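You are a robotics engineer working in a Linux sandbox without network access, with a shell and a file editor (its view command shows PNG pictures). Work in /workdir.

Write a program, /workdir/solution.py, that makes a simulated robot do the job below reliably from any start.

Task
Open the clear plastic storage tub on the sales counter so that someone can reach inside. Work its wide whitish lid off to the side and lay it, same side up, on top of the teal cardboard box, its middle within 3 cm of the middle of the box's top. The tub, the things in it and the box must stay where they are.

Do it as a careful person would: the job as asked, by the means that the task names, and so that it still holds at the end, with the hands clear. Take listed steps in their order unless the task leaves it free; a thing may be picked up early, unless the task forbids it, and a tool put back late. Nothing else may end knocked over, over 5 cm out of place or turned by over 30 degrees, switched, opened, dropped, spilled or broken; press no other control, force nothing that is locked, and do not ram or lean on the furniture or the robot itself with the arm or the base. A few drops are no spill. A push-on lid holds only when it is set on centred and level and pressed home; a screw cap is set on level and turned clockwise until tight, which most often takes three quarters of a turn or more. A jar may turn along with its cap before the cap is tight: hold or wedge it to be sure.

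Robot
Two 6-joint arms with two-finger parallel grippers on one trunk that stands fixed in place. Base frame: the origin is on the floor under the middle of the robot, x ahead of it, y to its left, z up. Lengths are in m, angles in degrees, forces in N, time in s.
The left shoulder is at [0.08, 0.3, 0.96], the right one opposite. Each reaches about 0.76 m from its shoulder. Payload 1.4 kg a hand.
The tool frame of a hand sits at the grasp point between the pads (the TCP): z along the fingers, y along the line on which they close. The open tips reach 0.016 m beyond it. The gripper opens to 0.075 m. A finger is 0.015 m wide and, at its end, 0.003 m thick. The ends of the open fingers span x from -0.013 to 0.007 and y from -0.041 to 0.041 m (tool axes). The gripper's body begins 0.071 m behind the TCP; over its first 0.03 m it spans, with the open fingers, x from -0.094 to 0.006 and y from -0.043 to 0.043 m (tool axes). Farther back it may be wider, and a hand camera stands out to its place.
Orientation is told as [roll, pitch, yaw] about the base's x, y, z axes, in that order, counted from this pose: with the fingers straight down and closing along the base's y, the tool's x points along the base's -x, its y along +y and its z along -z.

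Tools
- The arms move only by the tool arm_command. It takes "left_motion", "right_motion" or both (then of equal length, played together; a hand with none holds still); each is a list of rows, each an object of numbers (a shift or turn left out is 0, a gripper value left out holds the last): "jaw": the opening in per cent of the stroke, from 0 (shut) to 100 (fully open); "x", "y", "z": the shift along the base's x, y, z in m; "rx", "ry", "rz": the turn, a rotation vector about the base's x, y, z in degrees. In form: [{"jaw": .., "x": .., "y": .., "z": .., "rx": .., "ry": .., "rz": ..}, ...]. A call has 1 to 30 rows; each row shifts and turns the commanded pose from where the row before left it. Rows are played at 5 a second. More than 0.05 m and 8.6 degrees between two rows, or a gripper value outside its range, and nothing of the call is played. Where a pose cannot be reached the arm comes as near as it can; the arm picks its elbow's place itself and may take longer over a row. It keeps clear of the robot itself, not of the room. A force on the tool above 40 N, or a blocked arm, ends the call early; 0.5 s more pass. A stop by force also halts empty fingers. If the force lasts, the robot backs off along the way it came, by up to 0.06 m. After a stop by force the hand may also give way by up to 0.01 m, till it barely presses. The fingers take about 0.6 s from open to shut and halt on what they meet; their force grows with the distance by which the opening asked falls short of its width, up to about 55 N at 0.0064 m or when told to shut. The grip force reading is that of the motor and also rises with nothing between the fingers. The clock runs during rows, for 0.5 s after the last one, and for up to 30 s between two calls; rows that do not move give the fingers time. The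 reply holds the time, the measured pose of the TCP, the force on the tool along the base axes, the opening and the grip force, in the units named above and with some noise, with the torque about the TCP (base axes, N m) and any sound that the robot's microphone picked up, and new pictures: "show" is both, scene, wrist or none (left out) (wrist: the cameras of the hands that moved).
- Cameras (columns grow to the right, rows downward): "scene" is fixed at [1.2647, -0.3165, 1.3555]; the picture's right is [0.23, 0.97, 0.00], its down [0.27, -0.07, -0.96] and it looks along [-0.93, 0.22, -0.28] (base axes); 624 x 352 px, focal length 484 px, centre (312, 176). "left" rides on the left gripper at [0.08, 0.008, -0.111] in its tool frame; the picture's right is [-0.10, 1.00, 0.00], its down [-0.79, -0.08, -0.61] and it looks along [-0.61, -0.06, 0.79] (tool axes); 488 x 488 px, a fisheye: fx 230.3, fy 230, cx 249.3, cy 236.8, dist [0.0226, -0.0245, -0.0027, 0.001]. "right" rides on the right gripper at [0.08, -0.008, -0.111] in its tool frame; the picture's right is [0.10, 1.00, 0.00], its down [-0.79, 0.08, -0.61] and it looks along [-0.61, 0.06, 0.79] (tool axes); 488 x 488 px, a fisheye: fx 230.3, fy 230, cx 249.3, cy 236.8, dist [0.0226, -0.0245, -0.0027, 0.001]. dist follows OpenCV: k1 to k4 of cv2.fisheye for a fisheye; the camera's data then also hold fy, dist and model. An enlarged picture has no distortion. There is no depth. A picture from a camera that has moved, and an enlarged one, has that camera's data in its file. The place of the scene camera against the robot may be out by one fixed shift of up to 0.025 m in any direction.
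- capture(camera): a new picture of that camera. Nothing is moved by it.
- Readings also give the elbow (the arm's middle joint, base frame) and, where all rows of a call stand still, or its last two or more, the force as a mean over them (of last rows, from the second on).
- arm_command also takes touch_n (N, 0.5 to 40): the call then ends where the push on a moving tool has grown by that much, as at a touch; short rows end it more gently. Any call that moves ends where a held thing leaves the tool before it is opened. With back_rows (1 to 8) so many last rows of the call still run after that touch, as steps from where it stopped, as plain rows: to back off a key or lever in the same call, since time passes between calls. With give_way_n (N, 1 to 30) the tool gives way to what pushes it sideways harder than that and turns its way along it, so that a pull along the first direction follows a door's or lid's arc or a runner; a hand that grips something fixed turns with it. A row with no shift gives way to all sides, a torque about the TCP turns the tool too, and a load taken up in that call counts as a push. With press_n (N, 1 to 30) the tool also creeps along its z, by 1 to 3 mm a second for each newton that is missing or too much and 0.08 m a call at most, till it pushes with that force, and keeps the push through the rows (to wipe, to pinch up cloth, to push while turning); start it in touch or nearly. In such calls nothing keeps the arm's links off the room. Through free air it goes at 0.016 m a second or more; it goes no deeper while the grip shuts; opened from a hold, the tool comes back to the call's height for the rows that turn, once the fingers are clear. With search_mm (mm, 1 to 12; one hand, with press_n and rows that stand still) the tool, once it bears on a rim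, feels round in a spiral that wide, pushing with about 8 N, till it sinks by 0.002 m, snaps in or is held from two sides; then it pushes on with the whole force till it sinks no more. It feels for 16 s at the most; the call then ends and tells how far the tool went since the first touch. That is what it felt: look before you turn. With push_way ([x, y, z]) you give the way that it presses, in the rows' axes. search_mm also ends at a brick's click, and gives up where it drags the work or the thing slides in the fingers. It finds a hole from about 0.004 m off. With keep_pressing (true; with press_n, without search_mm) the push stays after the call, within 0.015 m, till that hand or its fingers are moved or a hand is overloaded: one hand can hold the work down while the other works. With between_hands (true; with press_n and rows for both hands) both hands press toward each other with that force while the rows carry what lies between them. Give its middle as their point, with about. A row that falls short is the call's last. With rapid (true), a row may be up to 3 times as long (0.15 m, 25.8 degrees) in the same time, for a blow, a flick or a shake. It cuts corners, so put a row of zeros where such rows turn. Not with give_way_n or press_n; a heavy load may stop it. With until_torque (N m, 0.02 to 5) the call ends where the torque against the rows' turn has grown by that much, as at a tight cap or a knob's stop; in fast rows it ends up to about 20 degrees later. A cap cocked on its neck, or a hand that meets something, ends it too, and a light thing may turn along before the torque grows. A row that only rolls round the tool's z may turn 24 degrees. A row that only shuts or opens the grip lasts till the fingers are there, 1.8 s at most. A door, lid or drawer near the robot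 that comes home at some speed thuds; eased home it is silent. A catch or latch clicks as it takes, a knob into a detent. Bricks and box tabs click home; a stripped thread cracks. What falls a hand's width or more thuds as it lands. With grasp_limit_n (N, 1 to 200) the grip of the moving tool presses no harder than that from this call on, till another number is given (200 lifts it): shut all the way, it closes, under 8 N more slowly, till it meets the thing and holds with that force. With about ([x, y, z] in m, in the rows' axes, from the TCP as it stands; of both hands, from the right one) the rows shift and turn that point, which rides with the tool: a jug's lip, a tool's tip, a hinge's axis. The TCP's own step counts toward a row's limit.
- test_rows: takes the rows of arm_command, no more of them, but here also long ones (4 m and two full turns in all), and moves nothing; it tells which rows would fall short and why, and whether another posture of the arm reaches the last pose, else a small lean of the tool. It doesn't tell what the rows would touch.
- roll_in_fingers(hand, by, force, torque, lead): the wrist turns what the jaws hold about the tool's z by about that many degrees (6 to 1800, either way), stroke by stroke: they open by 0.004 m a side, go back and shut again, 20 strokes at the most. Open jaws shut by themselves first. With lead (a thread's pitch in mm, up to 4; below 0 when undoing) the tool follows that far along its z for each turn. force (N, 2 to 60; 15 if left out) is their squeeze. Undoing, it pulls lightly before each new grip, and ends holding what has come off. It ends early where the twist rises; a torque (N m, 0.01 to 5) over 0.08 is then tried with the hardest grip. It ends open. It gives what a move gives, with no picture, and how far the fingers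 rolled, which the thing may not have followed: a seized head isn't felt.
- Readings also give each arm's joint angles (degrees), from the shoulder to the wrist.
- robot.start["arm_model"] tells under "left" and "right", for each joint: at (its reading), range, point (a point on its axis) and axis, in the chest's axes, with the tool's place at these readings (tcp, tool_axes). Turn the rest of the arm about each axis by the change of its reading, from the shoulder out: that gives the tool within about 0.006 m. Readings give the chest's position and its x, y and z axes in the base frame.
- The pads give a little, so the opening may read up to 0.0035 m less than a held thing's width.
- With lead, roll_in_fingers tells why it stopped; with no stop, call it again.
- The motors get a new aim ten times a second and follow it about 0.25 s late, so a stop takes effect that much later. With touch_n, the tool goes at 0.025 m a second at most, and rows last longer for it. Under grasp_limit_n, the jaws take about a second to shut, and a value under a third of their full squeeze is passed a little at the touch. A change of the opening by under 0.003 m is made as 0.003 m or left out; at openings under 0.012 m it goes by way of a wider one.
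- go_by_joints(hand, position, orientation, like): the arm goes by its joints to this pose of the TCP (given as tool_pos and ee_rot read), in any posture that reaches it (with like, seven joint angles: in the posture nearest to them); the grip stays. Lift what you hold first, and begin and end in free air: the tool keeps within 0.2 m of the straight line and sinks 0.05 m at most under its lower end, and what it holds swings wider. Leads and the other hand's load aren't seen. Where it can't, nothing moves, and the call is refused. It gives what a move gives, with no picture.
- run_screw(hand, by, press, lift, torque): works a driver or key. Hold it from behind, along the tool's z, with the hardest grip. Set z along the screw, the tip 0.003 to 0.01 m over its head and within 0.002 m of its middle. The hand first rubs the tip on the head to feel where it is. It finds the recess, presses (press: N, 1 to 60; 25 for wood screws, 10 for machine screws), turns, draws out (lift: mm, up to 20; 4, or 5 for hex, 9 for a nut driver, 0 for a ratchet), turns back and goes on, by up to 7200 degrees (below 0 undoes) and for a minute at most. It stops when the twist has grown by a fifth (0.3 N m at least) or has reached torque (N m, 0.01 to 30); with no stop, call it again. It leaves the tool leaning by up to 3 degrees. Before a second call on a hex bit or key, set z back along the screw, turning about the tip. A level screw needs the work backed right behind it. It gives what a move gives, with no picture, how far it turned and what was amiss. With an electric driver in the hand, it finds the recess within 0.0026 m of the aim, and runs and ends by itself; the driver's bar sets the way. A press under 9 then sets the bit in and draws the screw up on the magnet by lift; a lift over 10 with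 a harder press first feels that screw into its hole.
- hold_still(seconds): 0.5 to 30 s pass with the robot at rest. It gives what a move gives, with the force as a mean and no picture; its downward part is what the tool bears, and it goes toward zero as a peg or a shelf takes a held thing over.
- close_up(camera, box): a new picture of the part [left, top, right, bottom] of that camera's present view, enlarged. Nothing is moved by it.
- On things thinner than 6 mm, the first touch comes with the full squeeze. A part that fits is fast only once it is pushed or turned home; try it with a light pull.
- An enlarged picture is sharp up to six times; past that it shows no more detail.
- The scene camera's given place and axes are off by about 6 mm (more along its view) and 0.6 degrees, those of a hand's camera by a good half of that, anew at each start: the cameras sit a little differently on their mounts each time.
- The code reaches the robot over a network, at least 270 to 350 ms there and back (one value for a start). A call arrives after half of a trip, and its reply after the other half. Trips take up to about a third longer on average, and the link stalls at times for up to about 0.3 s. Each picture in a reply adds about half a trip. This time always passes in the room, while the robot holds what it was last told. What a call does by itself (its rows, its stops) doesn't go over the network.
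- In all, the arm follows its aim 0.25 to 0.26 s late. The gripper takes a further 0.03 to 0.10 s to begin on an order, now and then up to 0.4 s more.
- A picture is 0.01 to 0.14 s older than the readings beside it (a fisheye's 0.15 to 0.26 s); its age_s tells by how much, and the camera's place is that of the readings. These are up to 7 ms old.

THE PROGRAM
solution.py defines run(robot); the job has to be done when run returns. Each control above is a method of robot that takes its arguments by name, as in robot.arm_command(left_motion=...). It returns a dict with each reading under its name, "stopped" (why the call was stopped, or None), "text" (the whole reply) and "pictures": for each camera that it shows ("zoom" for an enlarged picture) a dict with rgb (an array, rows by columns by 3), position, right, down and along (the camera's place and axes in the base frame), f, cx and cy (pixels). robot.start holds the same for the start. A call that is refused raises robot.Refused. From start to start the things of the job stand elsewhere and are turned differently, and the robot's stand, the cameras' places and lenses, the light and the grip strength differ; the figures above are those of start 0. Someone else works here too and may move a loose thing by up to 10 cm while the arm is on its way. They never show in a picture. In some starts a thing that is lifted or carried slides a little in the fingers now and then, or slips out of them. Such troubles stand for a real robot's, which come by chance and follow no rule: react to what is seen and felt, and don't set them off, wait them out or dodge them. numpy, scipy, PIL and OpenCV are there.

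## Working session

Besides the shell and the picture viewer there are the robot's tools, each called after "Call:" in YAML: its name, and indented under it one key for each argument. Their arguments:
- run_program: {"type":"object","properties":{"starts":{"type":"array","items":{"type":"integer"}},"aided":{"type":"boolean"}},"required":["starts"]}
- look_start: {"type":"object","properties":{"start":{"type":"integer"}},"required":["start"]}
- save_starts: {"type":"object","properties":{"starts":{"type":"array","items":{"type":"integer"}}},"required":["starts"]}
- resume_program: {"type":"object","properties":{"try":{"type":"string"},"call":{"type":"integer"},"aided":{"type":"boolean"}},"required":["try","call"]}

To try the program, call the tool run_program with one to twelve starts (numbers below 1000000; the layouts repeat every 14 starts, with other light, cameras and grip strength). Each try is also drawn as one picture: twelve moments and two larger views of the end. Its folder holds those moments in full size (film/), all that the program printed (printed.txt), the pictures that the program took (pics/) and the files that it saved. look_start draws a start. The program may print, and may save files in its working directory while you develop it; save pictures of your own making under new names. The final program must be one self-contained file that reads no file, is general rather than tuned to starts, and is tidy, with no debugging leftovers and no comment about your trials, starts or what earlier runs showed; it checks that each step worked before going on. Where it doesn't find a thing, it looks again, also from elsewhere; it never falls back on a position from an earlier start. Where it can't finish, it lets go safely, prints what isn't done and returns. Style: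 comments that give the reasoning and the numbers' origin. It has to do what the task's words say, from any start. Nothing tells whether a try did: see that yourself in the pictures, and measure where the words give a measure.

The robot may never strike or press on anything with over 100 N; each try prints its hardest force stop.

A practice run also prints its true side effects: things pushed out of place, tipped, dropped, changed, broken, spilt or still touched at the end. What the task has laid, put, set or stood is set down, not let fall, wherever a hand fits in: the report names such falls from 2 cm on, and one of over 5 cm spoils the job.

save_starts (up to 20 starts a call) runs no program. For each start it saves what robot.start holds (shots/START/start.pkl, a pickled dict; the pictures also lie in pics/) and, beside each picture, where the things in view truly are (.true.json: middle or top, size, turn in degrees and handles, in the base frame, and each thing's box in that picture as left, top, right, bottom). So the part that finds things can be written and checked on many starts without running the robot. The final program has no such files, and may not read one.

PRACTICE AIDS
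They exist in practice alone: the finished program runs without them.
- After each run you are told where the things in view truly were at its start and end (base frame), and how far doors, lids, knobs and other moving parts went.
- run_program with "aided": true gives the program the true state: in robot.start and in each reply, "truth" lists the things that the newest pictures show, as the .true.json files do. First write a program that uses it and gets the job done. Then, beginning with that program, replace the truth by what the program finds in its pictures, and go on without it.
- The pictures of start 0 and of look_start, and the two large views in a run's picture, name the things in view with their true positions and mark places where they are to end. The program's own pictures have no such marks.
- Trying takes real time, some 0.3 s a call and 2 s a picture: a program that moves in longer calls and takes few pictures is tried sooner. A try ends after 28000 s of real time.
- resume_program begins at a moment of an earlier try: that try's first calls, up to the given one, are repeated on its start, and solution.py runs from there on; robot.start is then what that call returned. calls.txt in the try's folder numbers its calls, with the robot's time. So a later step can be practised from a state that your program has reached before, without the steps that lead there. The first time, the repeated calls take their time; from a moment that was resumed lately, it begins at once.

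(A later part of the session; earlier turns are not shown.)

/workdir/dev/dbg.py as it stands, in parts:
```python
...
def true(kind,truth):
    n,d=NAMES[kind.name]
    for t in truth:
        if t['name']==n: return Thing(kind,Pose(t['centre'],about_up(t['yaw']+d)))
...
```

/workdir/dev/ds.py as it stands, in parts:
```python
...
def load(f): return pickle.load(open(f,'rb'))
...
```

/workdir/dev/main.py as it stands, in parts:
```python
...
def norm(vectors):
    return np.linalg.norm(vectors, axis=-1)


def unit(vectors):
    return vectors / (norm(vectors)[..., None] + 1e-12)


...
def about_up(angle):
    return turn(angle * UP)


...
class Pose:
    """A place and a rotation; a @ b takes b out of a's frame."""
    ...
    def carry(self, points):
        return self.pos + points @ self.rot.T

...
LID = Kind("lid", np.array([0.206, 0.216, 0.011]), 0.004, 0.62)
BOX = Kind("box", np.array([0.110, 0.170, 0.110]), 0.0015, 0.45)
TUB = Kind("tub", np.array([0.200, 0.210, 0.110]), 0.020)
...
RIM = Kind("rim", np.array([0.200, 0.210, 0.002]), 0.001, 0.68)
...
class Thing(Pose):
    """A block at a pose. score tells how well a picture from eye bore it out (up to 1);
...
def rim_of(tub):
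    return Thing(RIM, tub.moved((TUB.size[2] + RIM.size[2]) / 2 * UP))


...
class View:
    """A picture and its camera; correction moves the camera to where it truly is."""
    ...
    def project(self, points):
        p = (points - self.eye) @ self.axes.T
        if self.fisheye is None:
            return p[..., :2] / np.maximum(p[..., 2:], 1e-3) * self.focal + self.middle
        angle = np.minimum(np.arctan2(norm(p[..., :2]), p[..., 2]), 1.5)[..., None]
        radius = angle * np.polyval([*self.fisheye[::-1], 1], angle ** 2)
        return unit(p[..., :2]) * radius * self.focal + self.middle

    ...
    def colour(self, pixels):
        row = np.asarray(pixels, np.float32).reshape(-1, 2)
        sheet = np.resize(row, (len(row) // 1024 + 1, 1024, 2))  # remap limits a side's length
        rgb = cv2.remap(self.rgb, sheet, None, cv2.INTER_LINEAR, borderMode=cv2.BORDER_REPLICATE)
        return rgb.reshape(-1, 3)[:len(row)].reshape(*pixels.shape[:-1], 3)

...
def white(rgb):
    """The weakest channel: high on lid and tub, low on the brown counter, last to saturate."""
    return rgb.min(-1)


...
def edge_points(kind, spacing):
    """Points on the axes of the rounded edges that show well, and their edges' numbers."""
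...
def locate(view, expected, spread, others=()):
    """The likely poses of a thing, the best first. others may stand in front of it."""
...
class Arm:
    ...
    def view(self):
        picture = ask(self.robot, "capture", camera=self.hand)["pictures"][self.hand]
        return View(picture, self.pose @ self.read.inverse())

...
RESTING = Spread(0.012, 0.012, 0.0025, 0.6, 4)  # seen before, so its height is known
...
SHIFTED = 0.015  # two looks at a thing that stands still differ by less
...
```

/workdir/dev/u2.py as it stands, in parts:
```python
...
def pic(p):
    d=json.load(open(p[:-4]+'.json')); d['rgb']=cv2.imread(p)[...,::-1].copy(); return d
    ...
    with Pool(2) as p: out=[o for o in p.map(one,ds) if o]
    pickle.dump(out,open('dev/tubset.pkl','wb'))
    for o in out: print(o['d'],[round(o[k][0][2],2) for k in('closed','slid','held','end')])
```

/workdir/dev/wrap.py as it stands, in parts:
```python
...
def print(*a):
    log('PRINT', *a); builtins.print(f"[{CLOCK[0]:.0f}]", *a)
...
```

Call:
run_program:
  starts: [4200,4201,4202,4203,4204,4205,4206,4207,4208,4209,4210,4211]
  aided: true

```text
start 4200: the program ran to its end; ended at 132 s after 76 calls; force stops 0; side effects: none; picture: runs/027_start4200/film.png
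truly, at the start (base frame, m): storage tub lid middle [0.55, 0.15, 1.035], turned -90.0 degrees; quiz game box middle [0.584, -0.079, 0.975], turned 30.0 degrees; clear storage tub middle [0.55, 0.15, 0.975], turned -90.0 degrees; calculator middle [0.56, 0.41, 0.93], turned -85.0 degrees; bandana middle [0.481, -0.691, 0.92], its own corners [[0.336, -0.544, 0.921], [0.333, -0.825, 0.921], [0.617, -0.833, 0.921], [0.62, -0.551, 0.921]], 100% lying open; till cash drawer middle [0.345, 0.7, 0.956], slid to 0.0 (shut 0.0, open 0.3)
truly, at the end (base frame, m): storage tub lid middle [0.582, -0.087, 1.035], turned -90.0 degrees; quiz game box middle [0.584, -0.079, 0.975], turned 30.0 degrees; wooden block middle [0.533, 0.188, 0.979], turned -92.0 degrees; calculator middle [0.56, 0.41, 0.93], turned -85.0 degrees; wooden block middle [0.531, 0.157, 0.979], turned -92.0 degrees; desk sign middle [0.592, 0.167, 0.988], turned -95.0 degrees; bandana middle [0.481, -0.691, 0.92], its own corners [[0.336, -0.544, 0.921], [0.333, -0.825, 0.921], [0.617, -0.833, 0.921], [0.62, -0.551, 0.921]], 100% lying open; clear storage tub middle [0.55, 0.15, 0.975], turned -90.0 degrees
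truly, parts that move: till cash drawer slides from 0 (shut) to 300 (open) mm: 0 at the start, 0 to 0 on the way, 0 at the end; till void key slides from 0 (shut) to 2 (open) mm: -0 at the start, -0 to -0 on the way, -0 at the end; till cash key slides from 0 (shut) to 2 (open) mm: -0 at the start, -0 to -0 on the way, -0 at the end; till five key slides from 0 (shut) to 2 (open) mm: -0 at the start, -0 to -0 on the way, -0 at the end; till one key slides from 0 (shut) to 2 (open) mm: -0 at the start, -0 to -0 on the way, -0 at the end
[0] D tub moved on the way
[16] FAULT at confirm_lid 1
[21] Looking again, as the lid is no longer where it was.
[21] tub CHANGED [0.5732 0.239  0.974 ] [0.5334 0.1484 0.9742] -0.6
[128] Done: the lid lies on the box, 8 mm from its middle.

start 4201: the program ran to its end; ended at 131 s after 79 calls; force stops 0; side effects: none; picture: runs/027_start4201/film.png
truly, at the start (base frame, m): storage tub lid middle [0.55, 0.15, 1.035], turned -90.0 degrees; quiz game box middle [0.571, -0.126, 0.975], turned -142.0 degrees; calculator middle [0.355, 0.41, 0.93], turned -85.0 degrees; clear storage tub middle [0.55, 0.15, 0.975], turned -90.0 degrees; bandana middle [0.481, -0.691, 0.92], its own corners [[0.336, -0.544, 0.921], [0.333, -0.825, 0.921], [0.617, -0.833, 0.921], [0.62, -0.551, 0.921]], 100% lying open; till cash drawer middle [0.345, 0.7, 0.956], slid to 0.0 (shut 0.0, open 0.3)
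truly, at the end (base frame, m): storage tub lid middle [0.57, -0.12, 1.035], turned -90.0 degrees; quiz game box middle [0.571, -0.126, 0.975], turned -142.0 degrees; calculator middle [0.355, 0.41, 0.93], turned -85.0 degrees; wooden block middle [0.533, 0.188, 0.979], turned -92.0 degrees; wooden block middle [0.531, 0.157, 0.979], turned -92.0 degrees; desk sign middle [0.592, 0.167, 0.988], turned -95.0 degrees; clear storage tub middle [0.55, 0.15, 0.975], turned -90.0 degrees; bandana middle [0.481, -0.691, 0.92], its own corners [[0.336, -0.544, 0.921], [0.333, -0.825, 0.921], [0.617, -0.833, 0.921], [0.62, -0.551, 0.921]], 100% lying open
truly, parts that move: till cash drawer slides from 0 (shut) to 300 (open) mm: 0 at the start, 0 to 0 on the way, 0 at the end; till void key slides from 0 (shut) to 2 (open) mm: -0 at the start, -0 to -0 on the way, -0 at the end; till cash key slides from 0 (shut) to 2 (open) mm: -0 at the start, -0 to -0 on the way, -0 at the end
[0] E tub moved just before the touch
[20] FAULT at confirm_lid 2
[25] Looking again, as the lid is no longer where it was.
[25] tub CHANGED [0.4935 0.1806 0.9771] [0.5634 0.1405 0.977 ] 0.3
[128] Done: the lid lies on the box, 7 mm from its middle.

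start 4202: the program ran to its end; ended at 161 s after 83 calls; force stops 0; side effects: none; picture: runs/027_start4202/film.png
truly, at the start (base frame, m): storage tub lid middle [0.6, 0.15, 1.035], turned -90.0 degrees; quiz game box middle [0.626, -0.285, 0.975], turned 99.0 degrees; calculator middle [0.527, 0.41, 0.93], turned -85.0 degrees; till void key middle [0.416, 0.581, 1.096], slid to -0.0 (shut 0.0, open 0.002); clear storage tub middle [0.6, 0.15, 0.975], turned -90.0 degrees; bandana middle [0.531, -0.691, 0.92], its own corners [[0.386, -0.544, 0.921], [0.383, -0.825, 0.921], [0.667, -0.833, 0.921], [0.67, -0.551, 0.921]], 100% lying open; till cash drawer middle [0.395, 0.7, 0.956], slid to 0.0 (shut 0.0, open 0.3)
truly, at the end (base frame, m): storage tub lid middle [0.626, -0.287, 1.035], turned -70.0 degrees; quiz game box middle [0.626, -0.285, 0.975], turned 99.0 degrees; calculator middle [0.527, 0.41, 0.93], turned -85.0 degrees; wooden block middle [0.581, 0.157, 0.979], turned -92.0 degrees; bandana middle [0.531, -0.691, 0.92], its own corners [[0.386, -0.544, 0.921], [0.383, -0.825, 0.921], [0.667, -0.833, 0.921], [0.67, -0.551, 0.921]], 100% lying open
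truly, parts that move: till void key slides from 0 (shut) to 2 (open) mm: -0 at the start, -0 to -0 on the way, -0 at the end; till cash drawer slides from 0 (shut) to 300 (open) mm: 0 at the start, 0 to 0 on the way, 0 at the end
[0] N tub moved with the slid lid
[44] FAULT at advance 2
[65] Looking again, as the lid is no longer where it was.
[65] tub CHANGED [0.6452 0.1985 0.9769] [0.5952 0.1385 0.9769] 0.3
[158] Done: the lid lies on the box, 3 mm from its middle.

start 4203: the program ran to its end; ended at 140 s after 99 calls; force stops 0; side effects: clear tub lid on the floor; picture: runs/027_start4203/film.png
truly, at the start (base frame, m): storage tub lid middle [0.55, 0.15, 1.035], turned -90.0 degrees; quiz game box middle [0.556, -0.137, 0.975], turned 93.0 degrees; calculator middle [0.49, 0.41, 0.93], turned -85.0 degrees; clear storage tub middle [0.55, 0.15, 0.975], turned -90.0 degrees; bandana middle [0.481, -0.691, 0.92], its own corners [[0.336, -0.544, 0.921], [0.333, -0.825, 0.921], [0.617, -0.833, 0.921], [0.62, -0.551, 0.921]], 100% lying open; till cash drawer middle [0.345, 0.7, 0.956], slid to 0.0 (shut 0.0, open 0.3)
truly, at the end (base frame, m): storage tub lid middle [0.113, 0.461, 0.005], turned 122.0 degrees; quiz game box middle [0.556, -0.137, 0.975], turned 93.0 degrees; bandana middle [0.481, -0.691, 0.92], its own corners [[0.336, -0.544, 0.921], [0.333, -0.825, 0.921], [0.617, -0.833, 0.921], [0.62, -0.551, 0.921]], 100% lying open; calculator middle [0.49, 0.41, 0.93], turned -85.0 degrees; wooden block middle [0.533, 0.188, 0.979], turned -92.0 degrees; wooden block middle [0.531, 0.157, 0.979], turned -92.0 degrees; desk sign middle [0.592, 0.167, 0.988], turned -95.0 degrees; card stack middle [0.55, 0.17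, 0.945], turned -90.0 degrees; clear storage tub middle [0.55, 0.15, 0.975], turned -90.0 degrees
truly, parts that move: till cash drawer slides from 0 (shut) to 300 (open) mm: 0 at the start, 0 to 0 on the way, 0 at the end
[0] O only the lid moved
[42] FAULT at look_around 2
[42] tub CHANGED [0.5436 0.161  0.9774] [0.4817 0.1635 0.9772] -0.2
[77] Looking again, as the lid is not to be seen under the hand.
[77] HOLLOW [0.5338 0.1644 1.0219] 0.82
[77] HOLLOW [0.5391 0.1666 1.0297] 0.79
[77] Looking again, as the lid is not to be seen.
[77] HOLLOW [0.5345 0.1643 1.0221] 0.79
[77] HOLLOW [0.5399 0.1671 1.0295] 0.78
[77] Looking again, as the lid is not to be seen.
[77] HOLLOW [0.5337 0.1643 1.022 ] 0.79
[77] HOLLOW [0.5395 0.1672 1.0291] 0.78
[77] Looking again, as the lid is not to be seen.
[77] HOLLOW [0.5353 0.1641 1.0225] 0.79
[77] HOLLOW [0.5383 0.1679 1.0293] 0.8
[77] Looking again, as the lid is not to be seen.
[77] HOLLOW [0.5333 0.1644 1.0218] 0.8
[77] HOLLOW [0.5397 0.1667 1.0293] 0.78
[77] Looking again, as the lid is not to be seen.
[77] HOLLOW [0.5341 0.1643 1.0221] 0.81
[77] HOLLOW [0.539  0.1685 1.0303] 0.81
[77] Looking again, as the lid is not to be seen.
[77] HOLLOW [0.5329 0.1645 1.0216] 0.78
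[77] HOLLOW [0.5393 0.1686 1.0299] 0.79
[77] Looking again, as the lid is not to be seen.
[77] HOLLOW [0.5351 0.1641 1.0225] 0.76
[77] HOLLOW [0.5392 0.168  1.0297] 0.81
[77] Looking again, as the lid is not to be seen.
[77] Not done: the lid does not lie on the middle of the box. The hands hold nothing.

start 4204: the program ran to its end; ended at 115 s after 68 calls; force stops 0; side effects: none; picture: runs/027_start4204/film.png
truly, at the start (base frame, m): storage tub lid middle [0.6, 0.15, 1.035], turned -90.0 degrees; quiz game box middle [0.597, -0.272, 0.975], turned -139.0 degrees; calculator middle [0.5, 0.38, 0.93], turned -85.0 degrees; till void key middle [0.416, 0.581, 1.096], slid to -0.0 (shut 0.0, open 0.002); clear storage tub middle [0.6, 0.15, 0.975], turned -90.0 degrees; bandana middle [0.531, -0.691, 0.92], its own corners [[0.386, -0.544, 0.921], [0.383, -0.825, 0.921], [0.667, -0.833, 0.921], [0.67, -0.551, 0.921]], 100% lying open; till cash drawer middle [0.395, 0.7, 0.956], slid to 0.0 (shut 0.0, open 0.3)
truly, at the end (base frame, m): storage tub lid middle [0.604, -0.272, 1.035], turned -85.0 degrees; quiz game box middle [0.597, -0.272, 0.975], turned -139.0 degrees; calculator middle [0.5, 0.38, 0.93], turned -85.0 degrees; wooden block middle [0.583, 0.188, 0.979], turned -92.0 degrees; wooden block middle [0.581, 0.157, 0.979], turned -92.0 degrees; desk sign middle [0.642, 0.167, 0.988], turned -95.0 degrees; card stack middle [0.6, 0.17, 0.945], turned -90.0 degrees; clear storage tub middle [0.6, 0.15, 0.975], turned -90.0 degrees; bandana middle [0.531, -0.691, 0.92], its own corners [[0.386, -0.544, 0.921], [0.383, -0.825, 0.921], [0.667, -0.833, 0.921], [0.67, -0.551, 0.921]], 100% lying open
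truly, parts that move: till void key slides from 0 (shut) to 2 (open) mm: -0 at the start, -0 to -0 on the way, -0 at the end; till cash drawer slides from 0 (shut) to 300 (open) mm: 0 at the start, 0 to 0 on the way, 0 at the end
[112] Done: the lid lies on the box, 5 mm from its middle.

start 4205: the program ran to its end; ended at 119 s after 70 calls; force stops 0; side effects: none; picture: runs/027_start4205/film.png
truly, at the start (base frame, m): storage tub lid middle [0.6, 0.2, 1.035], turned -90.0 degrees; quiz game box middle [0.603, -0.039, 0.975], turned -165.0 degrees; calculator middle [0.539, 0.46, 0.93], turned -85.0 degrees; clear storage tub middle [0.6, 0.2, 0.975], turned -90.0 degrees; bandana middle [0.531, -0.641, 0.92], its own corners [[0.386, -0.494, 0.921], [0.383, -0.775, 0.921], [0.667, -0.783, 0.921], [0.67, -0.501, 0.921]], 100% lying open
truly, at the end (base frame, m): storage tub lid middle [0.601, -0.039, 1.035], turned -95.0 degrees; quiz game box middle [0.603, -0.039, 0.975], turned -165.0 degrees; wooden block middle [0.583, 0.238, 0.979], turned -92.0 degrees; calculator middle [0.539, 0.46, 0.93], turned -85.0 degrees; wooden block middle [0.581, 0.207, 0.979], turned -92.0 degrees; bandana middle [0.531, -0.641, 0.92], its own corners [[0.386, -0.494, 0.921], [0.383, -0.775, 0.921], [0.667, -0.783, 0.921], [0.67, -0.501, 0.921]], 100% lying open; desk sign middle [0.642, 0.217, 0.988], turned -95.0 degrees; clear storage tub middle [0.6, 0.2, 0.975], turned -90.0 degrees; card stack middle [0.6, 0.22, 0.945], turned -90.0 degrees
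[0] P open tub moved
[70] FAULT at lift_lid 1
[74] tub CHANGED [0.62   0.264  0.9753] [0.5898 0.1845 0.9731] 0.5
[115] Done: the lid lies on the box, 2 mm from its middle.

start 4206: the program ran to its end; ended at 217 s after 124 calls; force stops 0; side effects: clear tub lid on the floor; clear tub lid was dropped, not set down; picture: runs/027_start4206/film.png
truly, at the start (base frame, m): storage tub lid middle [0.55, 0.25, 1.035], turned -90.0 degrees; quiz game box middle [0.609, -0.239, 0.975], turned 34.0 degrees; calculator middle [0.45, 0.439, 0.93], turned -85.0 degrees; clear storage tub middle [0.55, 0.25, 0.975], turned -90.0 degrees; bandana middle [0.481, -0.591, 0.92], its own corners [[0.336, -0.444, 0.921], [0.333, -0.725, 0.921], [0.617, -0.733, 0.921], [0.62, -0.451, 0.921]], 100% lying open
truly, at the end (base frame, m): quiz game box middle [0.609, -0.239, 0.975], turned 34.0 degrees; wooden block middle [0.533, 0.288, 0.979], turned -92.0 degrees; wooden block middle [0.531, 0.257, 0.979], turned -92.0 degrees; bandana middle [0.481, -0.591, 0.92], its own corners [[0.336, -0.444, 0.921], [0.333, -0.725, 0.921], [0.617, -0.733, 0.921], [0.62, -0.451, 0.921]], 100% lying open; calculator middle [0.45, 0.439, 0.93], turned -85.0 degrees; desk sign middle [0.592, 0.267, 0.988], turned -95.0 degrees; clear storage tub middle [0.55, 0.25, 0.975], turned -90.0 degrees; card stack middle [0.55, 0.27, 0.945], turned -90.0 degrees; note block middle [0.55, 0.185, 0.949], turned -90.0 degrees
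[0] Q lid lost
[70] FAULT at set_lid_on_box 1
[93] Looking again, as the lid is not between the fingers.
[93] Looking again, as the right hand cannot take the lid where it lies.
[120] Looking again, as the lid is no longer where it was.
[138] Looking again, as the lid is no longer where it was.
[154] Looking again, as the lid is no longer where it was.
[171] Looking again, as the lid is no longer where it was.
[188] Looking again, as the lid is no longer where it was.
[207] Looking again, as the lid is no longer where it was.
[207] Not done: the lid does not lie on the middle of the box. The hands hold nothing.

start 4207: the program ran to its end; ended at 145 s after 75 calls; force stops 0; side effects: none; picture: runs/027_start4207/film.png
truly, at the start (base frame, m): storage tub lid middle [0.6, 0.15, 1.035], turned -90.0 degrees; quiz game box middle [0.517, -0.097, 0.975], turned 114.0 degrees; calculator middle [0.457, 0.41, 0.93], turned -85.0 degrees; till cash key middle [0.347, 0.581, 1.074], slid to -0.0 (shut 0.0, open 0.002); till void key middle [0.416, 0.581, 1.096], slid to -0.0 (shut 0.0, open 0.002); clear storage tub middle [0.6, 0.15, 0.975], turned -90.0 degrees; bandana middle [0.531, -0.691, 0.92], its own corners [[0.386, -0.544, 0.921], [0.383, -0.825, 0.921], [0.667, -0.833, 0.921], [0.67, -0.551, 0.921]], 100% lying open; till cash drawer middle [0.395, 0.7, 0.956], slid to 0.0 (shut 0.0, open 0.3)
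truly, at the end (base frame, m): storage tub lid middle [0.512, -0.091, 1.035], turned -105.0 degrees; quiz game box middle [0.517, -0.097, 0.975], turned 114.0 degrees; calculator middle [0.457, 0.41, 0.93], turned -85.0 degrees; wooden block middle [0.583, 0.188, 0.979], turned -92.0 degrees; wooden block middle [0.581, 0.157, 0.979], turned -92.0 degrees; desk sign middle [0.642, 0.167, 0.988], turned -95.0 degrees; bandana middle [0.531, -0.691, 0.92], its own corners [[0.386, -0.544, 0.921], [0.383, -0.825, 0.921], [0.667, -0.833, 0.921], [0.67, -0.551, 0.921]], 100% lying open; clear storage tub middle [0.6, 0.15, 0.975], turned -90.0 degrees
truly, parts that move: till cash key slides from 0 (shut) to 2 (open) mm: -0 at the start, -0 to -0 on the way, -0 at the end; till void key slides from 0 (shut) to 2 (open) mm: -0 at the start, -0 to -0 on the way, -0 at the end; till cash drawer slides from 0 (shut) to 300 (open) mm: 0 at the start, 0 to 0 on the way, 0 at the end
[0] N2 tub moved along the slide
[45] FAULT at advance 2
[65] Looking again, as the lid is no longer where it was.
[65] tub CHANGED [0.618  0.191  0.9841] [0.6182 0.1509 0.9842] -0.5
[141] Done: the lid lies on the box, 8 mm from its middle.

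start 4208: the program ran to its end; ended at 157 s after 89 calls; force stops 0; side effects: none; picture: runs/027_start4208/film.png
truly, at the start (base frame, m): storage tub lid middle [0.55, 0.15, 1.035], turned -90.0 degrees; quiz game box middle [0.567, -0.215, 0.975], turned -56.0 degrees; calculator middle [0.385, 0.41, 0.93], turned -85.0 degrees; clear storage tub middle [0.55, 0.15, 0.975], turned -90.0 degrees; bandana middle [0.481, -0.691, 0.92], its own corners [[0.336, -0.544, 0.921], [0.333, -0.825, 0.921], [0.617, -0.833, 0.921], [0.62, -0.551, 0.921]], 100% lying open; till cash drawer middle [0.345, 0.7, 0.956], slid to 0.0 (shut 0.0, open 0.3)
truly, at the end (base frame, m): storage tub lid middle [0.56, -0.222, 1.035], turned -98.0 degrees; quiz game box middle [0.567, -0.215, 0.975], turned -56.0 degrees; calculator middle [0.385, 0.41, 0.93], turned -85.0 degrees; wooden block middle [0.532, 0.187, 0.979], turned -92.0 degrees; wooden block middle [0.531, 0.157, 0.979], turned -92.0 degrees; desk sign middle [0.592, 0.167, 0.988], turned -95.0 degrees; bandana middle [0.481, -0.691, 0.92], its own corners [[0.336, -0.544, 0.921], [0.333, -0.825, 0.921], [0.617, -0.833, 0.921], [0.62, -0.551, 0.921]], 100% lying open; clear storage tub middle [0.55, 0.15, 0.975], turned -90.0 degrees
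truly, parts that move: till cash drawer slides from 0 (shut) to 300 (open) mm: 0 at the start, 0 to 0 on the way, 0 at the end
[0] G dropped on the tub
[74] FAULT at look_at_held_lid 1
[83] Looking again, as the lid is not between the fingers.
[153] Done: the lid lies on the box, 13 mm from its middle.

start 4209: the program ran to its end; ended at 115 s after 68 calls; force stops 0; side effects: none; picture: runs/027_start4209/film.png
truly, at the start (base frame, m): storage tub lid middle [0.55, 0.15, 1.035], turned -90.0 degrees; quiz game box middle [0.537, -0.113, 0.975], turned 43.0 degrees; calculator middle [0.45, 0.366, 0.93], turned -85.0 degrees; clear storage tub middle [0.55, 0.15, 0.975], turned -90.0 degrees; bandana middle [0.481, -0.691, 0.92], its own corners [[0.336, -0.544, 0.921], [0.333, -0.825, 0.921], [0.617, -0.833, 0.921], [0.62, -0.551, 0.921]], 100% lying open; till cash drawer middle [0.345, 0.7, 0.956], slid to 0.0 (shut 0.0, open 0.3)
truly, at the end (base frame, m): storage tub lid middle [0.538, -0.113, 1.035], turned -99.0 degrees; quiz game box middle [0.537, -0.113, 0.975], turned 43.0 degrees; calculator middle [0.45, 0.366, 0.93], turned -85.0 degrees; wooden block middle [0.533, 0.188, 0.979], turned -92.0 degrees; wooden block middle [0.531, 0.157, 0.979], turned -92.0 degrees; desk sign middle [0.592, 0.167, 0.988], turned -95.0 degrees; bandana middle [0.481, -0.691, 0.92], its own corners [[0.336, -0.544, 0.921], [0.333, -0.825, 0.921], [0.617, -0.833, 0.921], [0.62, -0.551, 0.921]], 100% lying open; card stack middle [0.55, 0.17, 0.945], turned -90.0 degrees; clear storage tub middle [0.55, 0.15, 0.975], turned -90.0 degrees
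truly, parts that move: till cash drawer slides from 0 (shut) to 300 (open) mm: 0 at the start, 0 to 0 on the way, 0 at the end; till void key slides from 0 (shut) to 2 (open) mm: -0 at the start, -0 to -0 on the way, -0 at the end; till cash key slides from 0 (shut) to 2 (open) mm: -0 at the start, -0 to -0 on the way, -0 at the end; till five key slides from 0 (shut) to 2 (open) mm: -0 at the start, -0 to -0 on the way, -0 at the end; till one key slides from 0 (shut) to 2 (open) mm: -0 at the start, -0 to -0 on the way, -0 at the end
[0] O only the lid moved
[42] FAULT at look_around 2
[111] Done: the lid lies on the box, 1 mm from its middle.

start 4210: the program ran to its end; ended at 176 s after 104 calls; force stops 0; side effects: none; picture: runs/027_start4210/film.png
truly, at the start (base frame, m): storage tub lid middle [0.55, 0.15, 1.035], turned -90.0 degrees; quiz game box middle [0.569, -0.18, 0.975], turned 51.0 degrees; calculator middle [0.377, 0.41, 0.93], turned -85.0 degrees; clear storage tub middle [0.55, 0.15, 0.975], turned -90.0 degrees; bandana middle [0.481, -0.691, 0.92], its own corners [[0.336, -0.544, 0.921], [0.333, -0.825, 0.921], [0.617, -0.833, 0.921], [0.62, -0.551, 0.921]], 100% lying open; till cash drawer middle [0.345, 0.7, 0.956], slid to 0.0 (shut 0.0, open 0.3)
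truly, at the end (base frame, m): storage tub lid middle [0.569, -0.181, 1.035], turned -95.0 degrees; quiz game box middle [0.569, -0.18, 0.975], turned 51.0 degrees; calculator middle [0.377, 0.41, 0.93], turned -85.0 degrees; wooden block middle [0.533, 0.188, 0.979], turned -92.0 degrees; wooden block middle [0.531, 0.157, 0.979], turned -92.0 degrees; desk sign middle [0.592, 0.167, 0.988], turned -95.0 degrees; card stack middle [0.55, 0.17, 0.945], turned -90.0 degrees; clear storage tub middle [0.55, 0.15, 0.975], turned -90.0 degrees; bandana middle [0.481, -0.691, 0.92], its own corners [[0.336, -0.544, 0.921], [0.333, -0.825, 0.921], [0.617, -0.833, 0.921], [0.62, -0.551, 0.921]], 100% lying open
truly, parts that move: till cash drawer slides from 0 (shut) to 300 (open) mm: 0 at the start, 0 to 0 on the way, 0 at the end; till void key slides from 0 (shut) to 2 (open) mm: -0 at the start, -0 to -0 on the way, -0 at the end; till cash key slides from 0 (shut) to 2 (open) mm: -0 at the start, -0 to -0 on the way, -0 at the end; till five key slides from 0 (shut) to 2 (open) mm: -0 at the start, -0 to -0 on the way, -0 at the end; till one key slides from 0 (shut) to 2 (open) mm: -0 at the start, -0 to -0 on the way, -0 at the end
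[0] C box 3.5 cm off after release
[107] FAULT at look_around 3
[172] Done: the lid lies on the box, 1 mm from its middle.

start 4211: the program ran to its end; ended at 123 s after 69 calls; force stops 0; side effects: none; picture: runs/027_start4211/film.png
truly, at the start (base frame, m): storage tub lid middle [0.55, 0.15, 1.035], turned -90.0 degrees; quiz game box middle [0.445, -0.103, 0.975], turned -93.0 degrees; calculator middle [0.39, 0.41, 0.93], turned -85.0 degrees; clear storage tub middle [0.55, 0.15, 0.975], turned -90.0 degrees; bandana middle [0.481, -0.691, 0.92], its own corners [[0.336, -0.544, 0.921], [0.333, -0.825, 0.921], [0.617, -0.833, 0.921], [0.62, -0.551, 0.921]], 100% lying open; till cash drawer middle [0.345, 0.7, 0.956], slid to 0.0 (shut 0.0, open 0.3)
truly, at the end (base frame, m): storage tub lid middle [0.443, -0.109, 1.035], turned -69.0 degrees; quiz game box middle [0.445, -0.103, 0.975], turned -93.0 degrees; calculator middle [0.39, 0.41, 0.93], turned -85.0 degrees; wooden block middle [0.533, 0.188, 0.979], turned -92.0 degrees; wooden block middle [0.531, 0.157, 0.979], turned -92.0 degrees; desk sign middle [0.592, 0.167, 0.988], turned -95.0 degrees; card stack middle [0.55, 0.17, 0.945], turned -90.0 degrees; clear storage tub middle [0.55, 0.15, 0.975], turned -90.0 degrees; bandana middle [0.481, -0.691, 0.92], its own corners [[0.336, -0.544, 0.921], [0.333, -0.825, 0.921], [0.617, -0.833, 0.921], [0.62, -0.551, 0.921]], 100% lying open
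truly, parts that move: till cash drawer slides from 0 (shut) to 300 (open) mm: 0 at the start, 0 to 0 on the way, 0 at the end; till cash key slides from 0 (shut) to 2 (open) mm: -0 at the start, -0 to -0 on the way, -0 at the end
[0] P2 open tub moved
[74] FAULT at lift_lid 1
[116] tub CHANGED [0.485  0.126  0.9773] [0.5424 0.1274 0.974 ] 0.7
[116] Done: the lid lies on the box, 6 mm from its middle.
```

```bash
cd /workdir; for n in 4200 4201 4202 4203 4204 4205 4207 4208 4209 4210 4211; do echo == $n; grep -h "locate rim" runs/027_start$n/log.txt | cut -c1-150 | head -4; done; echo; grep -A14 "PRINT Looking again, as the right hand cannot" runs/027_start4206/log.txt | grep -v "close_up\|capture" | cut -c1-170; grep -B4 "tub CHANGED" runs/027_start4203/log.txt | cut -c1-150;  ls runs/027_start4203/pics | grep png | head -20 | tr '\n' ' '
```

```text
== 4200
[  21.0]    locate rim [624 352] score 0.43 pos [0.5809 0.241  1.0291] yaw 19.4 tilt 1.0 from-exp [ 7.7  2.  -0.9] err [30.9 91.  54.1] 19.4 (0.8s)
[  90.0]    locate rim [624 352] score 0.75 pos [0.5329 0.1485 1.0282] yaw -0.3 tilt 0.7 from-exp [-0.5  0.1 -2. ] err [-17.1  -1.5  53.2] -0.3 (0.9s)
[ 128.2]    locate rim [624 352] score 0.95 pos [0.532  0.1496 1.0274] yaw -0.7 tilt 0.7 from-exp [-1.4  1.2 -2.8] err [-18.   -0.4  52.4] -0.7 (0.8s)
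== 4201
[  24.8]    locate rim [624 352] score 0.41 pos [0.5018 0.1687 1.0308] yaw -9.3 tilt 0.2 from-exp [  8.3 -11.9  -2.3] err [-48.2  18.7  55.8] -9.3 (0.
[  91.7]    locate rim [624 352] score 0.86 pos [0.5605 0.1456 1.0294] yaw -0.1 tilt 0.3 from-exp [-2.9  5.  -3.5] err [10.5 -4.4 54.4] -0.1 (0.8s)
[ 128.2]    locate rim [624 352] score 0.86 pos [0.5598 0.1473 1.029 ] yaw 0.0 tilt 0.2 from-exp [-3.6  6.7 -4. ] err [ 9.8 -2.7 54. ] 0.0 (1.0s)
== 4202
[  65.0]    locate rim [624 352] score 0.51 pos [0.6039 0.2295 1.032 ] yaw 2.0 tilt 0.6 from-exp [-41.4  31.   -1. ] err [ 3.9 79.5 57. ] 2.0 (1.1s)
[ 116.3]    locate rim [624 352] score 0.82 pos [0.5934 0.1347 1.0295] yaw 0.1 tilt 0.1 from-exp [-1.8 -3.8 -3.4] err [ -6.6 -15.3  54.5] 0.1 (0.9s)
[ 157.6]    locate rim [624 352] score 0.87 pos [0.5941 0.1367 1.0304] yaw -0.2 tilt 0.2 from-exp [-1.1 -1.8 -2.5] err [ -5.9 -13.3  55.4] -0.2 (0.8s)
== 4203
[  42.3]    locate rim [624 352] score 0.68 pos [0.5318 0.1576 1.027 ] yaw 3.4 tilt 2.1 from-exp [-11.8  -3.4  -6.4] err [-18.2   7.6  52. ] 3.4 (0.8s
== 4204
[  69.5]    locate rim [624 352] score 0.88 pos [0.6173 0.1498 1.0438] yaw -0.1 tilt 0.6 from-exp [-1.4 -0.6 -2.2] err [17.3 -0.2 68.8] -0.1 (0.8s)
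[ 111.8]    locate rim [624 352] score 0.86 pos [0.6161 0.1479 1.0416] yaw 0.1 tilt 0.9 from-exp [-2.6 -2.6 -4.4] err [16.1 -2.1 66.6] 0.1 (0.7s)
== 4205
[  73.7]    locate rim [624 352] score 0.58 pos [0.607  0.2483 1.0375] yaw -4.2 tilt 2.3 from-exp [-13.1 -15.7   6.2] err [ 7.  48.3 62.5] -4.2 (0.7s)
[  73.7]    locate rim [624 352] score 0.74 pos [0.5965 0.1818 1.0315] yaw 0.7 tilt 0.3 from-exp [-23.5 -82.3   0.2] err [ -3.5 -18.2  56.5] 0.7 (0.8s
[  73.7]    locate rim [624 352] score 0.84 pos [0.5898 0.1845 1.0291] yaw 0.5 tilt 0.3 from-exp [-6.7  2.7 -2.4] err [-10.2 -15.5  54.1] 0.5 (1.0s)
[ 115.3]    locate rim [624 352] score 0.87 pos [0.5856 0.1864 1.0272] yaw 0.3 tilt 0.2 from-exp [-4.3  1.9 -1.9] err [-14.4 -13.6  52.2] 0.3 (0.7s)
== 4207
[  64.8]    locate rim [624 352] score 0.78 pos [0.6091 0.153  1.0355] yaw 1.6 tilt 0.9 from-exp [ -9.  -38.   -4.7] err [ 9.1  3.  60.5] 1.6 (1.0s)
[ 103.4]    locate rim [624 352] score 0.78 pos [0.615  0.154  1.0373] yaw -0.5 tilt 0.6 from-exp [-3.2  3.1 -2.9] err [15.   4.  62.3] -0.5 (0.8s)
[ 141.3]    locate rim [624 352] score 0.95 pos [0.6147 0.1544 1.0372] yaw -0.4 tilt 0.6 from-exp [-3.5  3.5 -3. ] err [14.7  4.4 62.2] -0.4 (0.9s)
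== 4208
[ 115.9]    locate rim [624 352] score 0.83 pos [0.5339 0.1561 1.0346] yaw -0.2 tilt 0.3 from-exp [-3.7 -4.2 -3.8] err [-16.1   6.1  59.6] -0.2 (0.7s)
[ 153.3]    locate rim [624 352] score 0.86 pos [0.5338 0.156  1.0345] yaw -0.2 tilt 0.3 from-exp [-3.8 -4.4 -3.9] err [-16.2   6.   59.5] -0.2 (0.9s)
== 4209
[  41.5]    locate rim [624 352] score 0.89 pos [0.549  0.1352 1.0447] yaw 0.9 tilt 0.2 from-exp [ 1.3 -2.4 -0.1] err [ -1.  -14.8  69.7] 0.9 (0.7s)
[  74.0]    locate rim [624 352] score 0.74 pos [0.5448 0.141  1.0411] yaw 0.6 tilt 0.3 from-exp [-2.9  3.4 -3.7] err [-5.2 -9.  66.1] 0.6 (0.9s)
[ 111.4]    locate rim [624 352] score 0.84 pos [0.5449 0.1411 1.0411] yaw 0.6 tilt 0.2 from-exp [-2.8  3.5 -3.7] err [-5.1 -8.9 66.1] 0.6 (0.8s)
== 4210
[  71.6]    locate rim [624 352] score 0.69 pos [0.5642 0.155  1.0549] yaw 0.0 tilt 0.5 from-exp [-2.8  2.8 -3.5] err [14.2  5.  79.9] 0.0 (1.0s)
[ 107.4]    locate rim [624 352] score 0.71 pos [0.5642 0.1551 1.0548] yaw 0.0 tilt 0.4 from-exp [-2.9  3.  -3.5] err [14.2  5.1 79.8] 0.0 (0.8s)
[ 137.6]    locate rim [624 352] score 0.77 pos [0.5644 0.1548 1.055 ] yaw 0.0 tilt 0.4 from-exp [-2.7  2.7 -3.4] err [14.4  4.8 80. ] 0.0 (0.7s)
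[ 172.2]    locate rim [624 352] score 0.71 pos [0.5643 0.1549 1.0549] yaw 0.1 tilt 0.4 from-exp [-2.8  2.7 -3.4] err [14.3  4.9 79.9] 0.1 (0.8s)
== 4211
[  77.3]    locate rim [624 352] score 0.60 pos [0.4831 0.1239 1.0354] yaw -0.5 tilt 0.7 from-exp [-1.9 -2.1  2. ] err [-66.9 -26.1  60.4] -0.5 (0.7s)
[  77.3]    locate rim [624 352] score 0.56 pos [0.4992 0.1963 1.0333] yaw 3.6 tilt 0.2 from-exp [14.2 70.3 -0. ] err [-50.8  46.3  58.3] 3.6 (0.9s)
[  77.3]    locate rim [624 352] score 0.50 pos [0.4735 0.1931 1.0326] yaw 6.7 tilt 1.5 from-exp [-25.7  -3.2  -0.8] err [-76.5  43.1  57.6] 6.7 (0.8s
[ 116.5]    locate rim [624 352] score 0.74 pos [0.5412 0.1284 1.0292] yaw 0.6 tilt 0.2 from-exp [56.2  2.4 -4.2] err [ -8.8 -21.6  54.2] 0.6 (1.0s)

[  92.7] PRINT Looking again, as the right hand cannot take the lid where it lies.
[  92.7]    locate lid [624 352] score 0.51 pos [ 0.6942 -0.244   1.0227] yaw 7.1 tilt 0.2 from-exp [-2.9 11.3 -1.1] err [ 437.2 -686.  1017.7] -58.9 (0.4s)
[  92.7]    locate lid [624 352] score 0.55 pos [ 0.6884 -0.3963  1.0251] yaw 0.1 tilt 1.0 from-exp [  -8.6 -140.9    1.3] err [ 431.4 -838.3 1020.1] -65.9 (0.7s)
[  92.7]    locate lid [624 352] score 0.53 pos [ 0.6901 -0.4113  1.0257] yaw -0.0 tilt 1.3 from-exp [  1.7 -15.    0.6] err [ 433.1 -853.3 1020.7] -66.0 (1.0s)
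[  92.7]    locate box fish score 0.76 pos [ 0.6119 -0.2523  0.971 ] yaw 34.4 tilt 0.6 from-exp [ 2.2 -2.6 -2.4] err [  2.9 -13.3  -4. ] 0.4 (1.6s)
[  92.7]    correct left [-11.2  -1.7 -13.8] [0.7 1.7 1.9]
[  92.7]    locate lid fish score 0.76 pos [ 0.7036 -0.284   1.021 ] yaw 8.3 tilt 0.9 from-exp [  6.6 -28.7  -2.8] err [ 446.6 -726.  1016. ] -57.7 (1.1s)
[  92.7]    locate box [624 352] score 0.85 pos [ 0.6088 -0.2499  0.9729] yaw 34.2 tilt 0.6 from-exp [-0.9 -0.2 -0.4] err [ -0.2 -10.9  -2.1] 0.2 (0.9s)
[  42.3]    locate lid [624 352] score 0.98 pos [0.4817 0.1635 1.0381] yaw -0.5 tilt 0.1 from-exp [-1.4  0.9 -0.7] err [-6.3 11.5  3.1] -0.5 (0.8s)
[  42.3] capture {'camera': 'scene'} new_scene<is_look_alike<search<look_at_lid<look_around lid [0.488, 0.152, 1.035] -90.0 0 | box [0.556, -0.137, 0.
[  42.3] close_up {'camera': 'scene', 'box': [348, 177, 568, 296]} look_closely<still_there<look_at_lid<look_around lid [0.488, 0.152, 1.035] -90.0 0 
[  42.3]    locate rim [624 352] score 0.68 pos [0.5318 0.1576 1.027 ] yaw 3.4 tilt 2.1 from-exp [-11.8  -3.4  -6.4] err [-18.2   7.6  52. ] 3.4 (0.8s
[  42.3] PRINT tub CHANGED [0.5436 0.161  0.9774] [0.4817 0.1635 0.9772] -0.2
000_left.png 000_right.png 000_scene.png 001_scene.png 002_zoom.png 003_scene.png 004_zoom.png 008_left.png 009_zoom.png 012_zoom.png 021_zoom.png 023_zoom.png 029_zoom.png 030_scene.png 031_zoom.png 032_scene.png 033_zoom.png 034_zoom.png 037_left.png 038_zoom.png 
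```

```bash
cd /workdir; cd dev; cat part1.py part2.py > main.py; cd ..; python3 - <<'E'
import json,glob
p=sorted(glob.glob('shots/*/pics/*scene.true.json')+glob.glob('shots/*/*scene.true.json'))[0]
for t in (lambda d: d if isinstance(d,list) else d.get('things',d))(json.load(open(p))):
    if 'tub' in t['name']: print(t)
E
cat > dev/u7.py <<'E'
import sys, pickle, numpy as np
sys.path.insert(0,'dev')
from u2 import *
D=pickle.load(open('dev/tubset.pkl','rb'))[1:]
Th=lambda k,t: Thing(k,Pose(t[0],t[1]),t[2])
ims=[]
for o in [D[i] for i in (4,19,28,39,40,43)]:
    tub=Th(TUB,o['tub']); P=pic(o['held'][2]); v=View(P)
    im=cv2.resize(P['rgb'][...,::-1].copy(),None,fx=1.3,fy=1.3)
    pts,_=edge_points(RIM,0.008)
    for x,y in (v.project(rim_of(tub).carry(pts))+0.5)*1.3-0.5: cv2.circle(im,(int(round(x*16)),int(round(y*16))),14,(0,0,255),-1,cv2.LINE_AA,4)
    ims.append(im)
cv2.imwrite('pics/m_rim.png',np.vstack([np.hstack(ims[i:i+2]) for i in range(0,6,2)]))
E
python3 dev/u7.py
```

```text
{'name': 'storage tub lid', 'centre': [0.55, 0.15, 1.035], 'size': [0.216, 0.206, 0.011], 'yaw': -90.0, 'tilt': 0, 'foot_top_z': [1.03, 1.041], 'box': [399, 194, 571, 251]}
{'name': 'clear storage tub', 'centre': [0.55, 0.15, 0.975], 'size': [0.21, 0.2, 0.11], 'yaw': -90.0, 'tilt': 0, 'foot_top_z': [0.92, 1.03], 'box': [402, 210, 563, 311]}
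```

View /workdir/pics/m_rim.png

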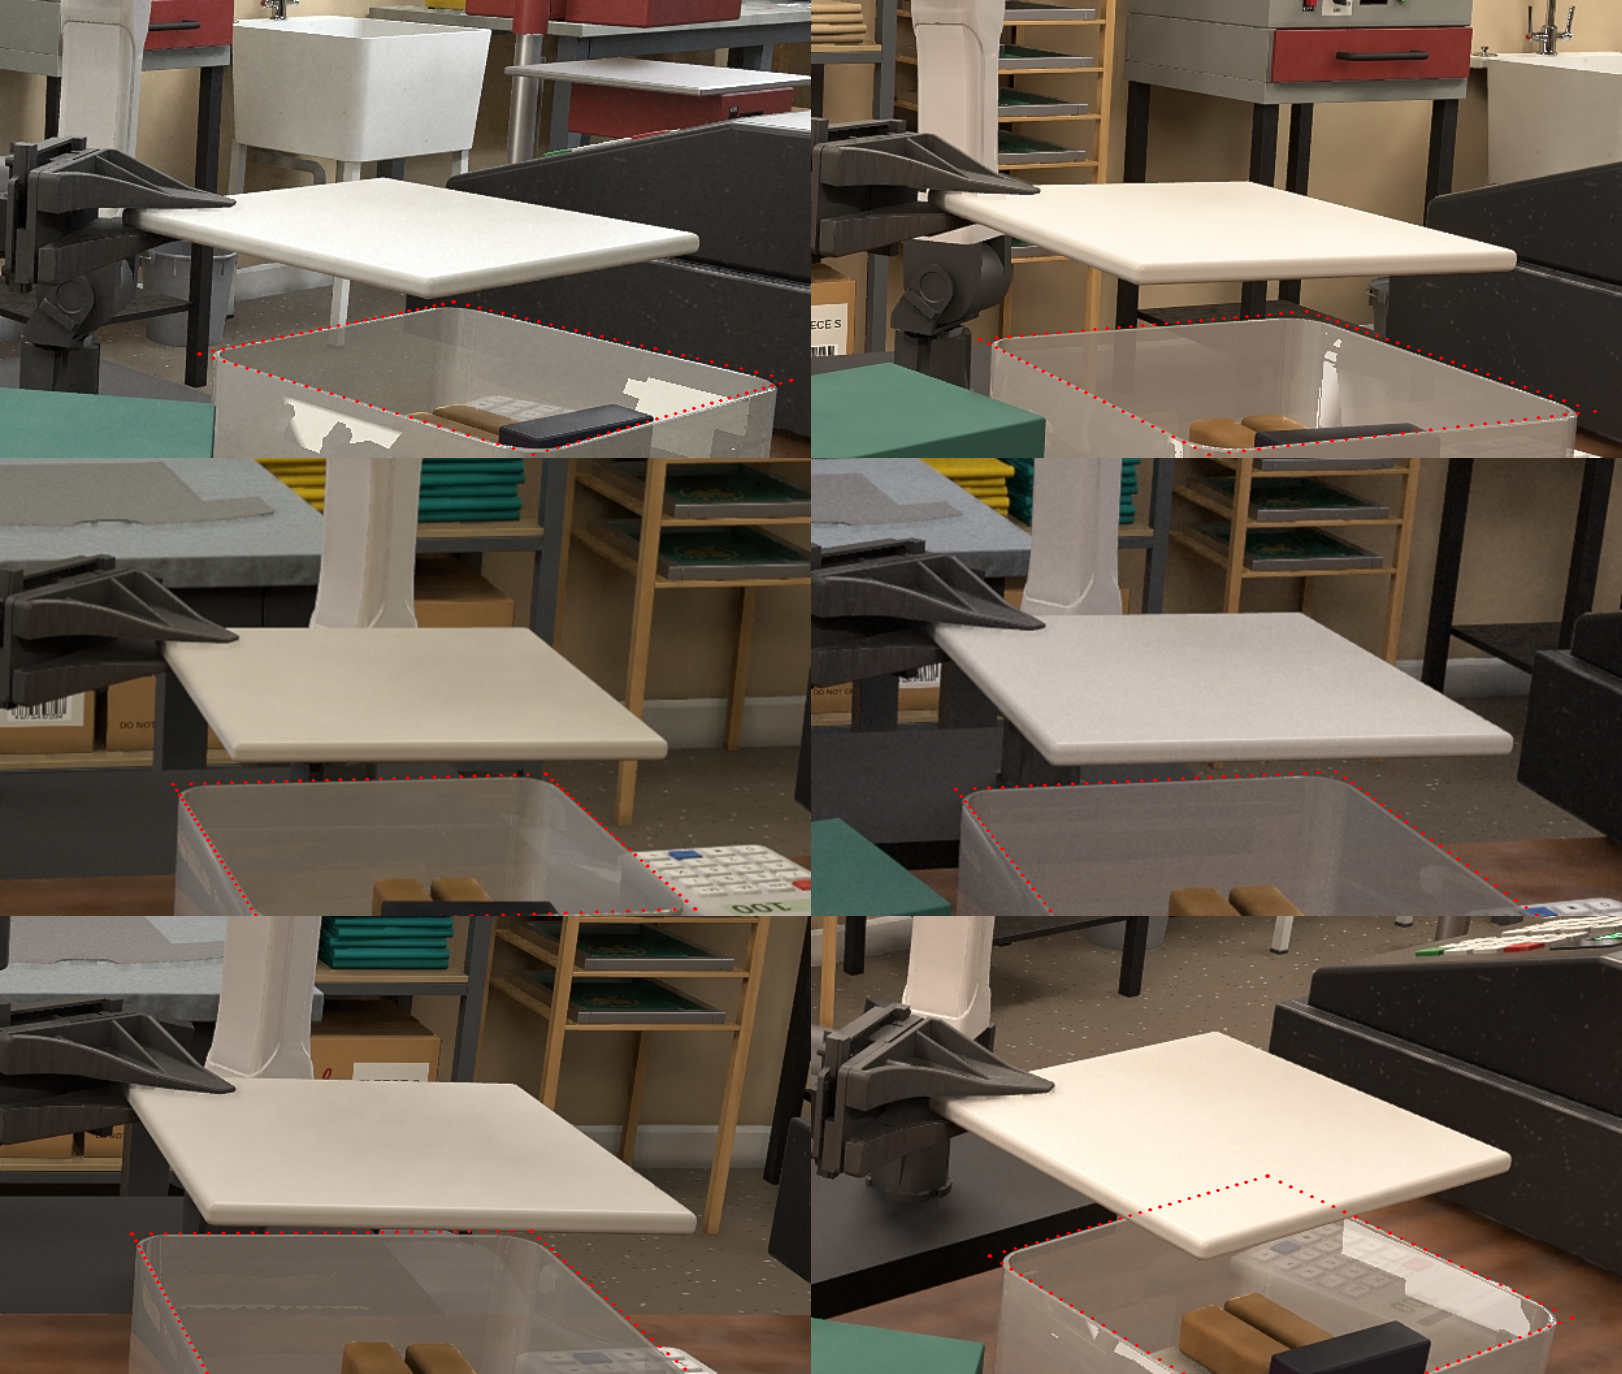

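```bash
cd /workdir; cat > dev/u8.py <<'E'
import sys, pickle, numpy as np
sys.path.insert(0,'dev')
from u2 import *
import main as M
np.set_printoptions(precision=2,suppress=True,linewidth=200)
ep0, es0 = M.edge_points, M.edge_strength
def setup(var):
    def ep(kind, spacing):
        p,n=ep0(kind,spacing)
        if kind is RIM and var!='base':
            keep=(np.abs(p[:,:2])<kind.size[:2]/2-0.014).any(1); p,n=p[keep],n[keep]
        return p,n
    def es(view,kind,lines,across,crease):
        if kind is not RIM or var in('base','corner'): return es0(view,kind,lines,across,crease)
        along = unit(across)[..., ::-1] * (-1.5, 1.5)
        b=lambda s: white(np.mean([view.colour(lines + s * across + k * along) for k in (-1, 0, 1)], 0))
        if var=='abs': return 10*np.abs(b(-1)-b(1))/(b(0)+20)
        if var=='ridge': return 20*(b(0)-np.maximum(b(-2.5),b(2.5)))/(b(0)+20)
        if var=='lap': return 20*(b(0)-(b(-2.5)+b(2.5))/2)/(b(0)+20)
        if var=='lap10': return 10*(b(0)-(b(-2.5)+b(2.5))/2)/(b(0)+20)
    M.edge_points, M.edge_strength = ep, es
def one(a):
    o,var=a; setup(var)
    Th=lambda k,t: Thing(k,Pose(t[0],t[1]),t[2])
    box,tub=Th(BOX,o['box']),Th(TUB,o['tub']); rim=rim_of(tub)
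    rng=np.random.default_rng(int(o['d'].split('start')[1])); out=[]
    def test(v,r,others):
        t=locate(v,r,RESTING,others)[0]; return t.score*(norm(t.pos-r.pos)<SHIFTED)
    for k,i in (('slid',2),('held',2),('end',1)):
        out.append(test(View(pic(o[k][i])),rim,[Th(LID,o[k][0]),box]))
    for k,i in (('closed',2),('slid',2),('end',1)):
        d=about_up(rng.uniform(0,360))[:,0]*rng.uniform(.03,.1)
        out.append(test(View(pic(o[k][i])),Thing(RIM,Pose(rim.pos+d,about_up(rng.uniform(-8,8))@rim.rot)),[Th(LID,o[k][0]),box]))
    return out
if __name__=='__main__':
    from multiprocessing import Pool
    D=pickle.load(open('dev/tubset.pkl','rb'))[1:]
    for var in sys.argv[1:]:
        with Pool(2) as p: R=np.array(p.map(one,[(o,var) for o in D]))
        print(var)
        for j,n in enumerate(('slid','held','end')): print('  true ',n,np.sort(R[:,j])[:7],'med %.2f'%np.median(R[:,j]))
        for j,n in enumerate(('closed','slid','end')): print('  false',n,np.sort(R[:,3+j])[::-1][:7])
E
time OMP_NUM_THREADS=1 python3 dev/u8.py base corner abs ridge lap lap10
```

```text
base
  true  slid [0. 0. 0. 0. 0. 0. 0.] med 0.81
  true  held [0. 0. 0. 0. 0. 0. 0.] med 0.80
  true  end [0.75 0.77 0.77 0.78 0.78 0.78 0.79] med 0.87
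  false closed [0.54 0.48 0.46 0.45 0.41 0.35 0.  ]
  false slid [0.75 0.7  0.68 0.55 0.5  0.44 0.28]
  false end [0.7  0.59 0.51 0.49 0.33 0.   0.  ]
corner
  true  slid [0.81 0.82 0.83 0.84 0.85 0.86 0.87] med 0.89
  true  held [0.67 0.69 0.72 0.72 0.73 0.73 0.77] med 0.89
  true  end [0.69 0.77 0.84 0.84 0.86 0.86 0.87] med 0.97
  false closed [0.57 0.54 0.46 0.43 0.39 0.36 0.31]
  false slid [0.71 0.64 0.52 0.51 0.48 0.47 0.39]
  false end [0.69 0.56 0.   0.   0.   0.   0.  ]
abs
  true  slid [0.   0.   0.72 0.75 0.76 0.77 0.77] med 0.82
  true  held [0.   0.   0.   0.64 0.72 0.74 0.75] med 0.91
  true  end [0.84 0.85 0.85 0.85 0.85 0.87 0.87] med 0.94
  false closed [0.64 0.57 0.57 0.56 0.56 0.43 0.41]
  false slid [0.7  0.66 0.65 0.58 0.   0.   0.  ]
  false end [0.71 0.64 0.61 0.59 0.43 0.   0.  ]
ridge
  true  slid [0.62 0.67 0.74 0.77 0.79 0.79 0.79] med 0.85
  true  held [0. 0. 0. 0. 0. 0. 0.] med 0.77
  true  end [0.45 0.6  0.67 0.67 0.71 0.72 0.73] med 0.87
  false closed [0.51 0.46 0.41 0.38 0.29 0.   0.  ]
  false slid [0.97 0.47 0.42 0.4  0.39 0.35 0.  ]
  false end [0.59 0.41 0.37 0.37 0.24 0.2  0.  ]
lap
  true  slid [0.   0.81 0.82 0.82 0.83 0.83 0.83] med 0.87
  true  held [0. 0. 0. 0. 0. 0. 0.] med 0.83
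  true  end [0.78 0.81 0.81 0.82 0.86 0.86 0.87] med 0.93
  false closed [0.7  0.61 0.59 0.58 0.44 0.39 0.  ]
  false slid [0.97 0.74 0.65 0.64 0.59 0.53 0.5 ]
  false end [0.66 0.58 0.58 0.4  0.   0.   0.  ]
Still running in the background as job /tmp/bash_jobs.1000/e9f96e771c0e (pid 7216).
```

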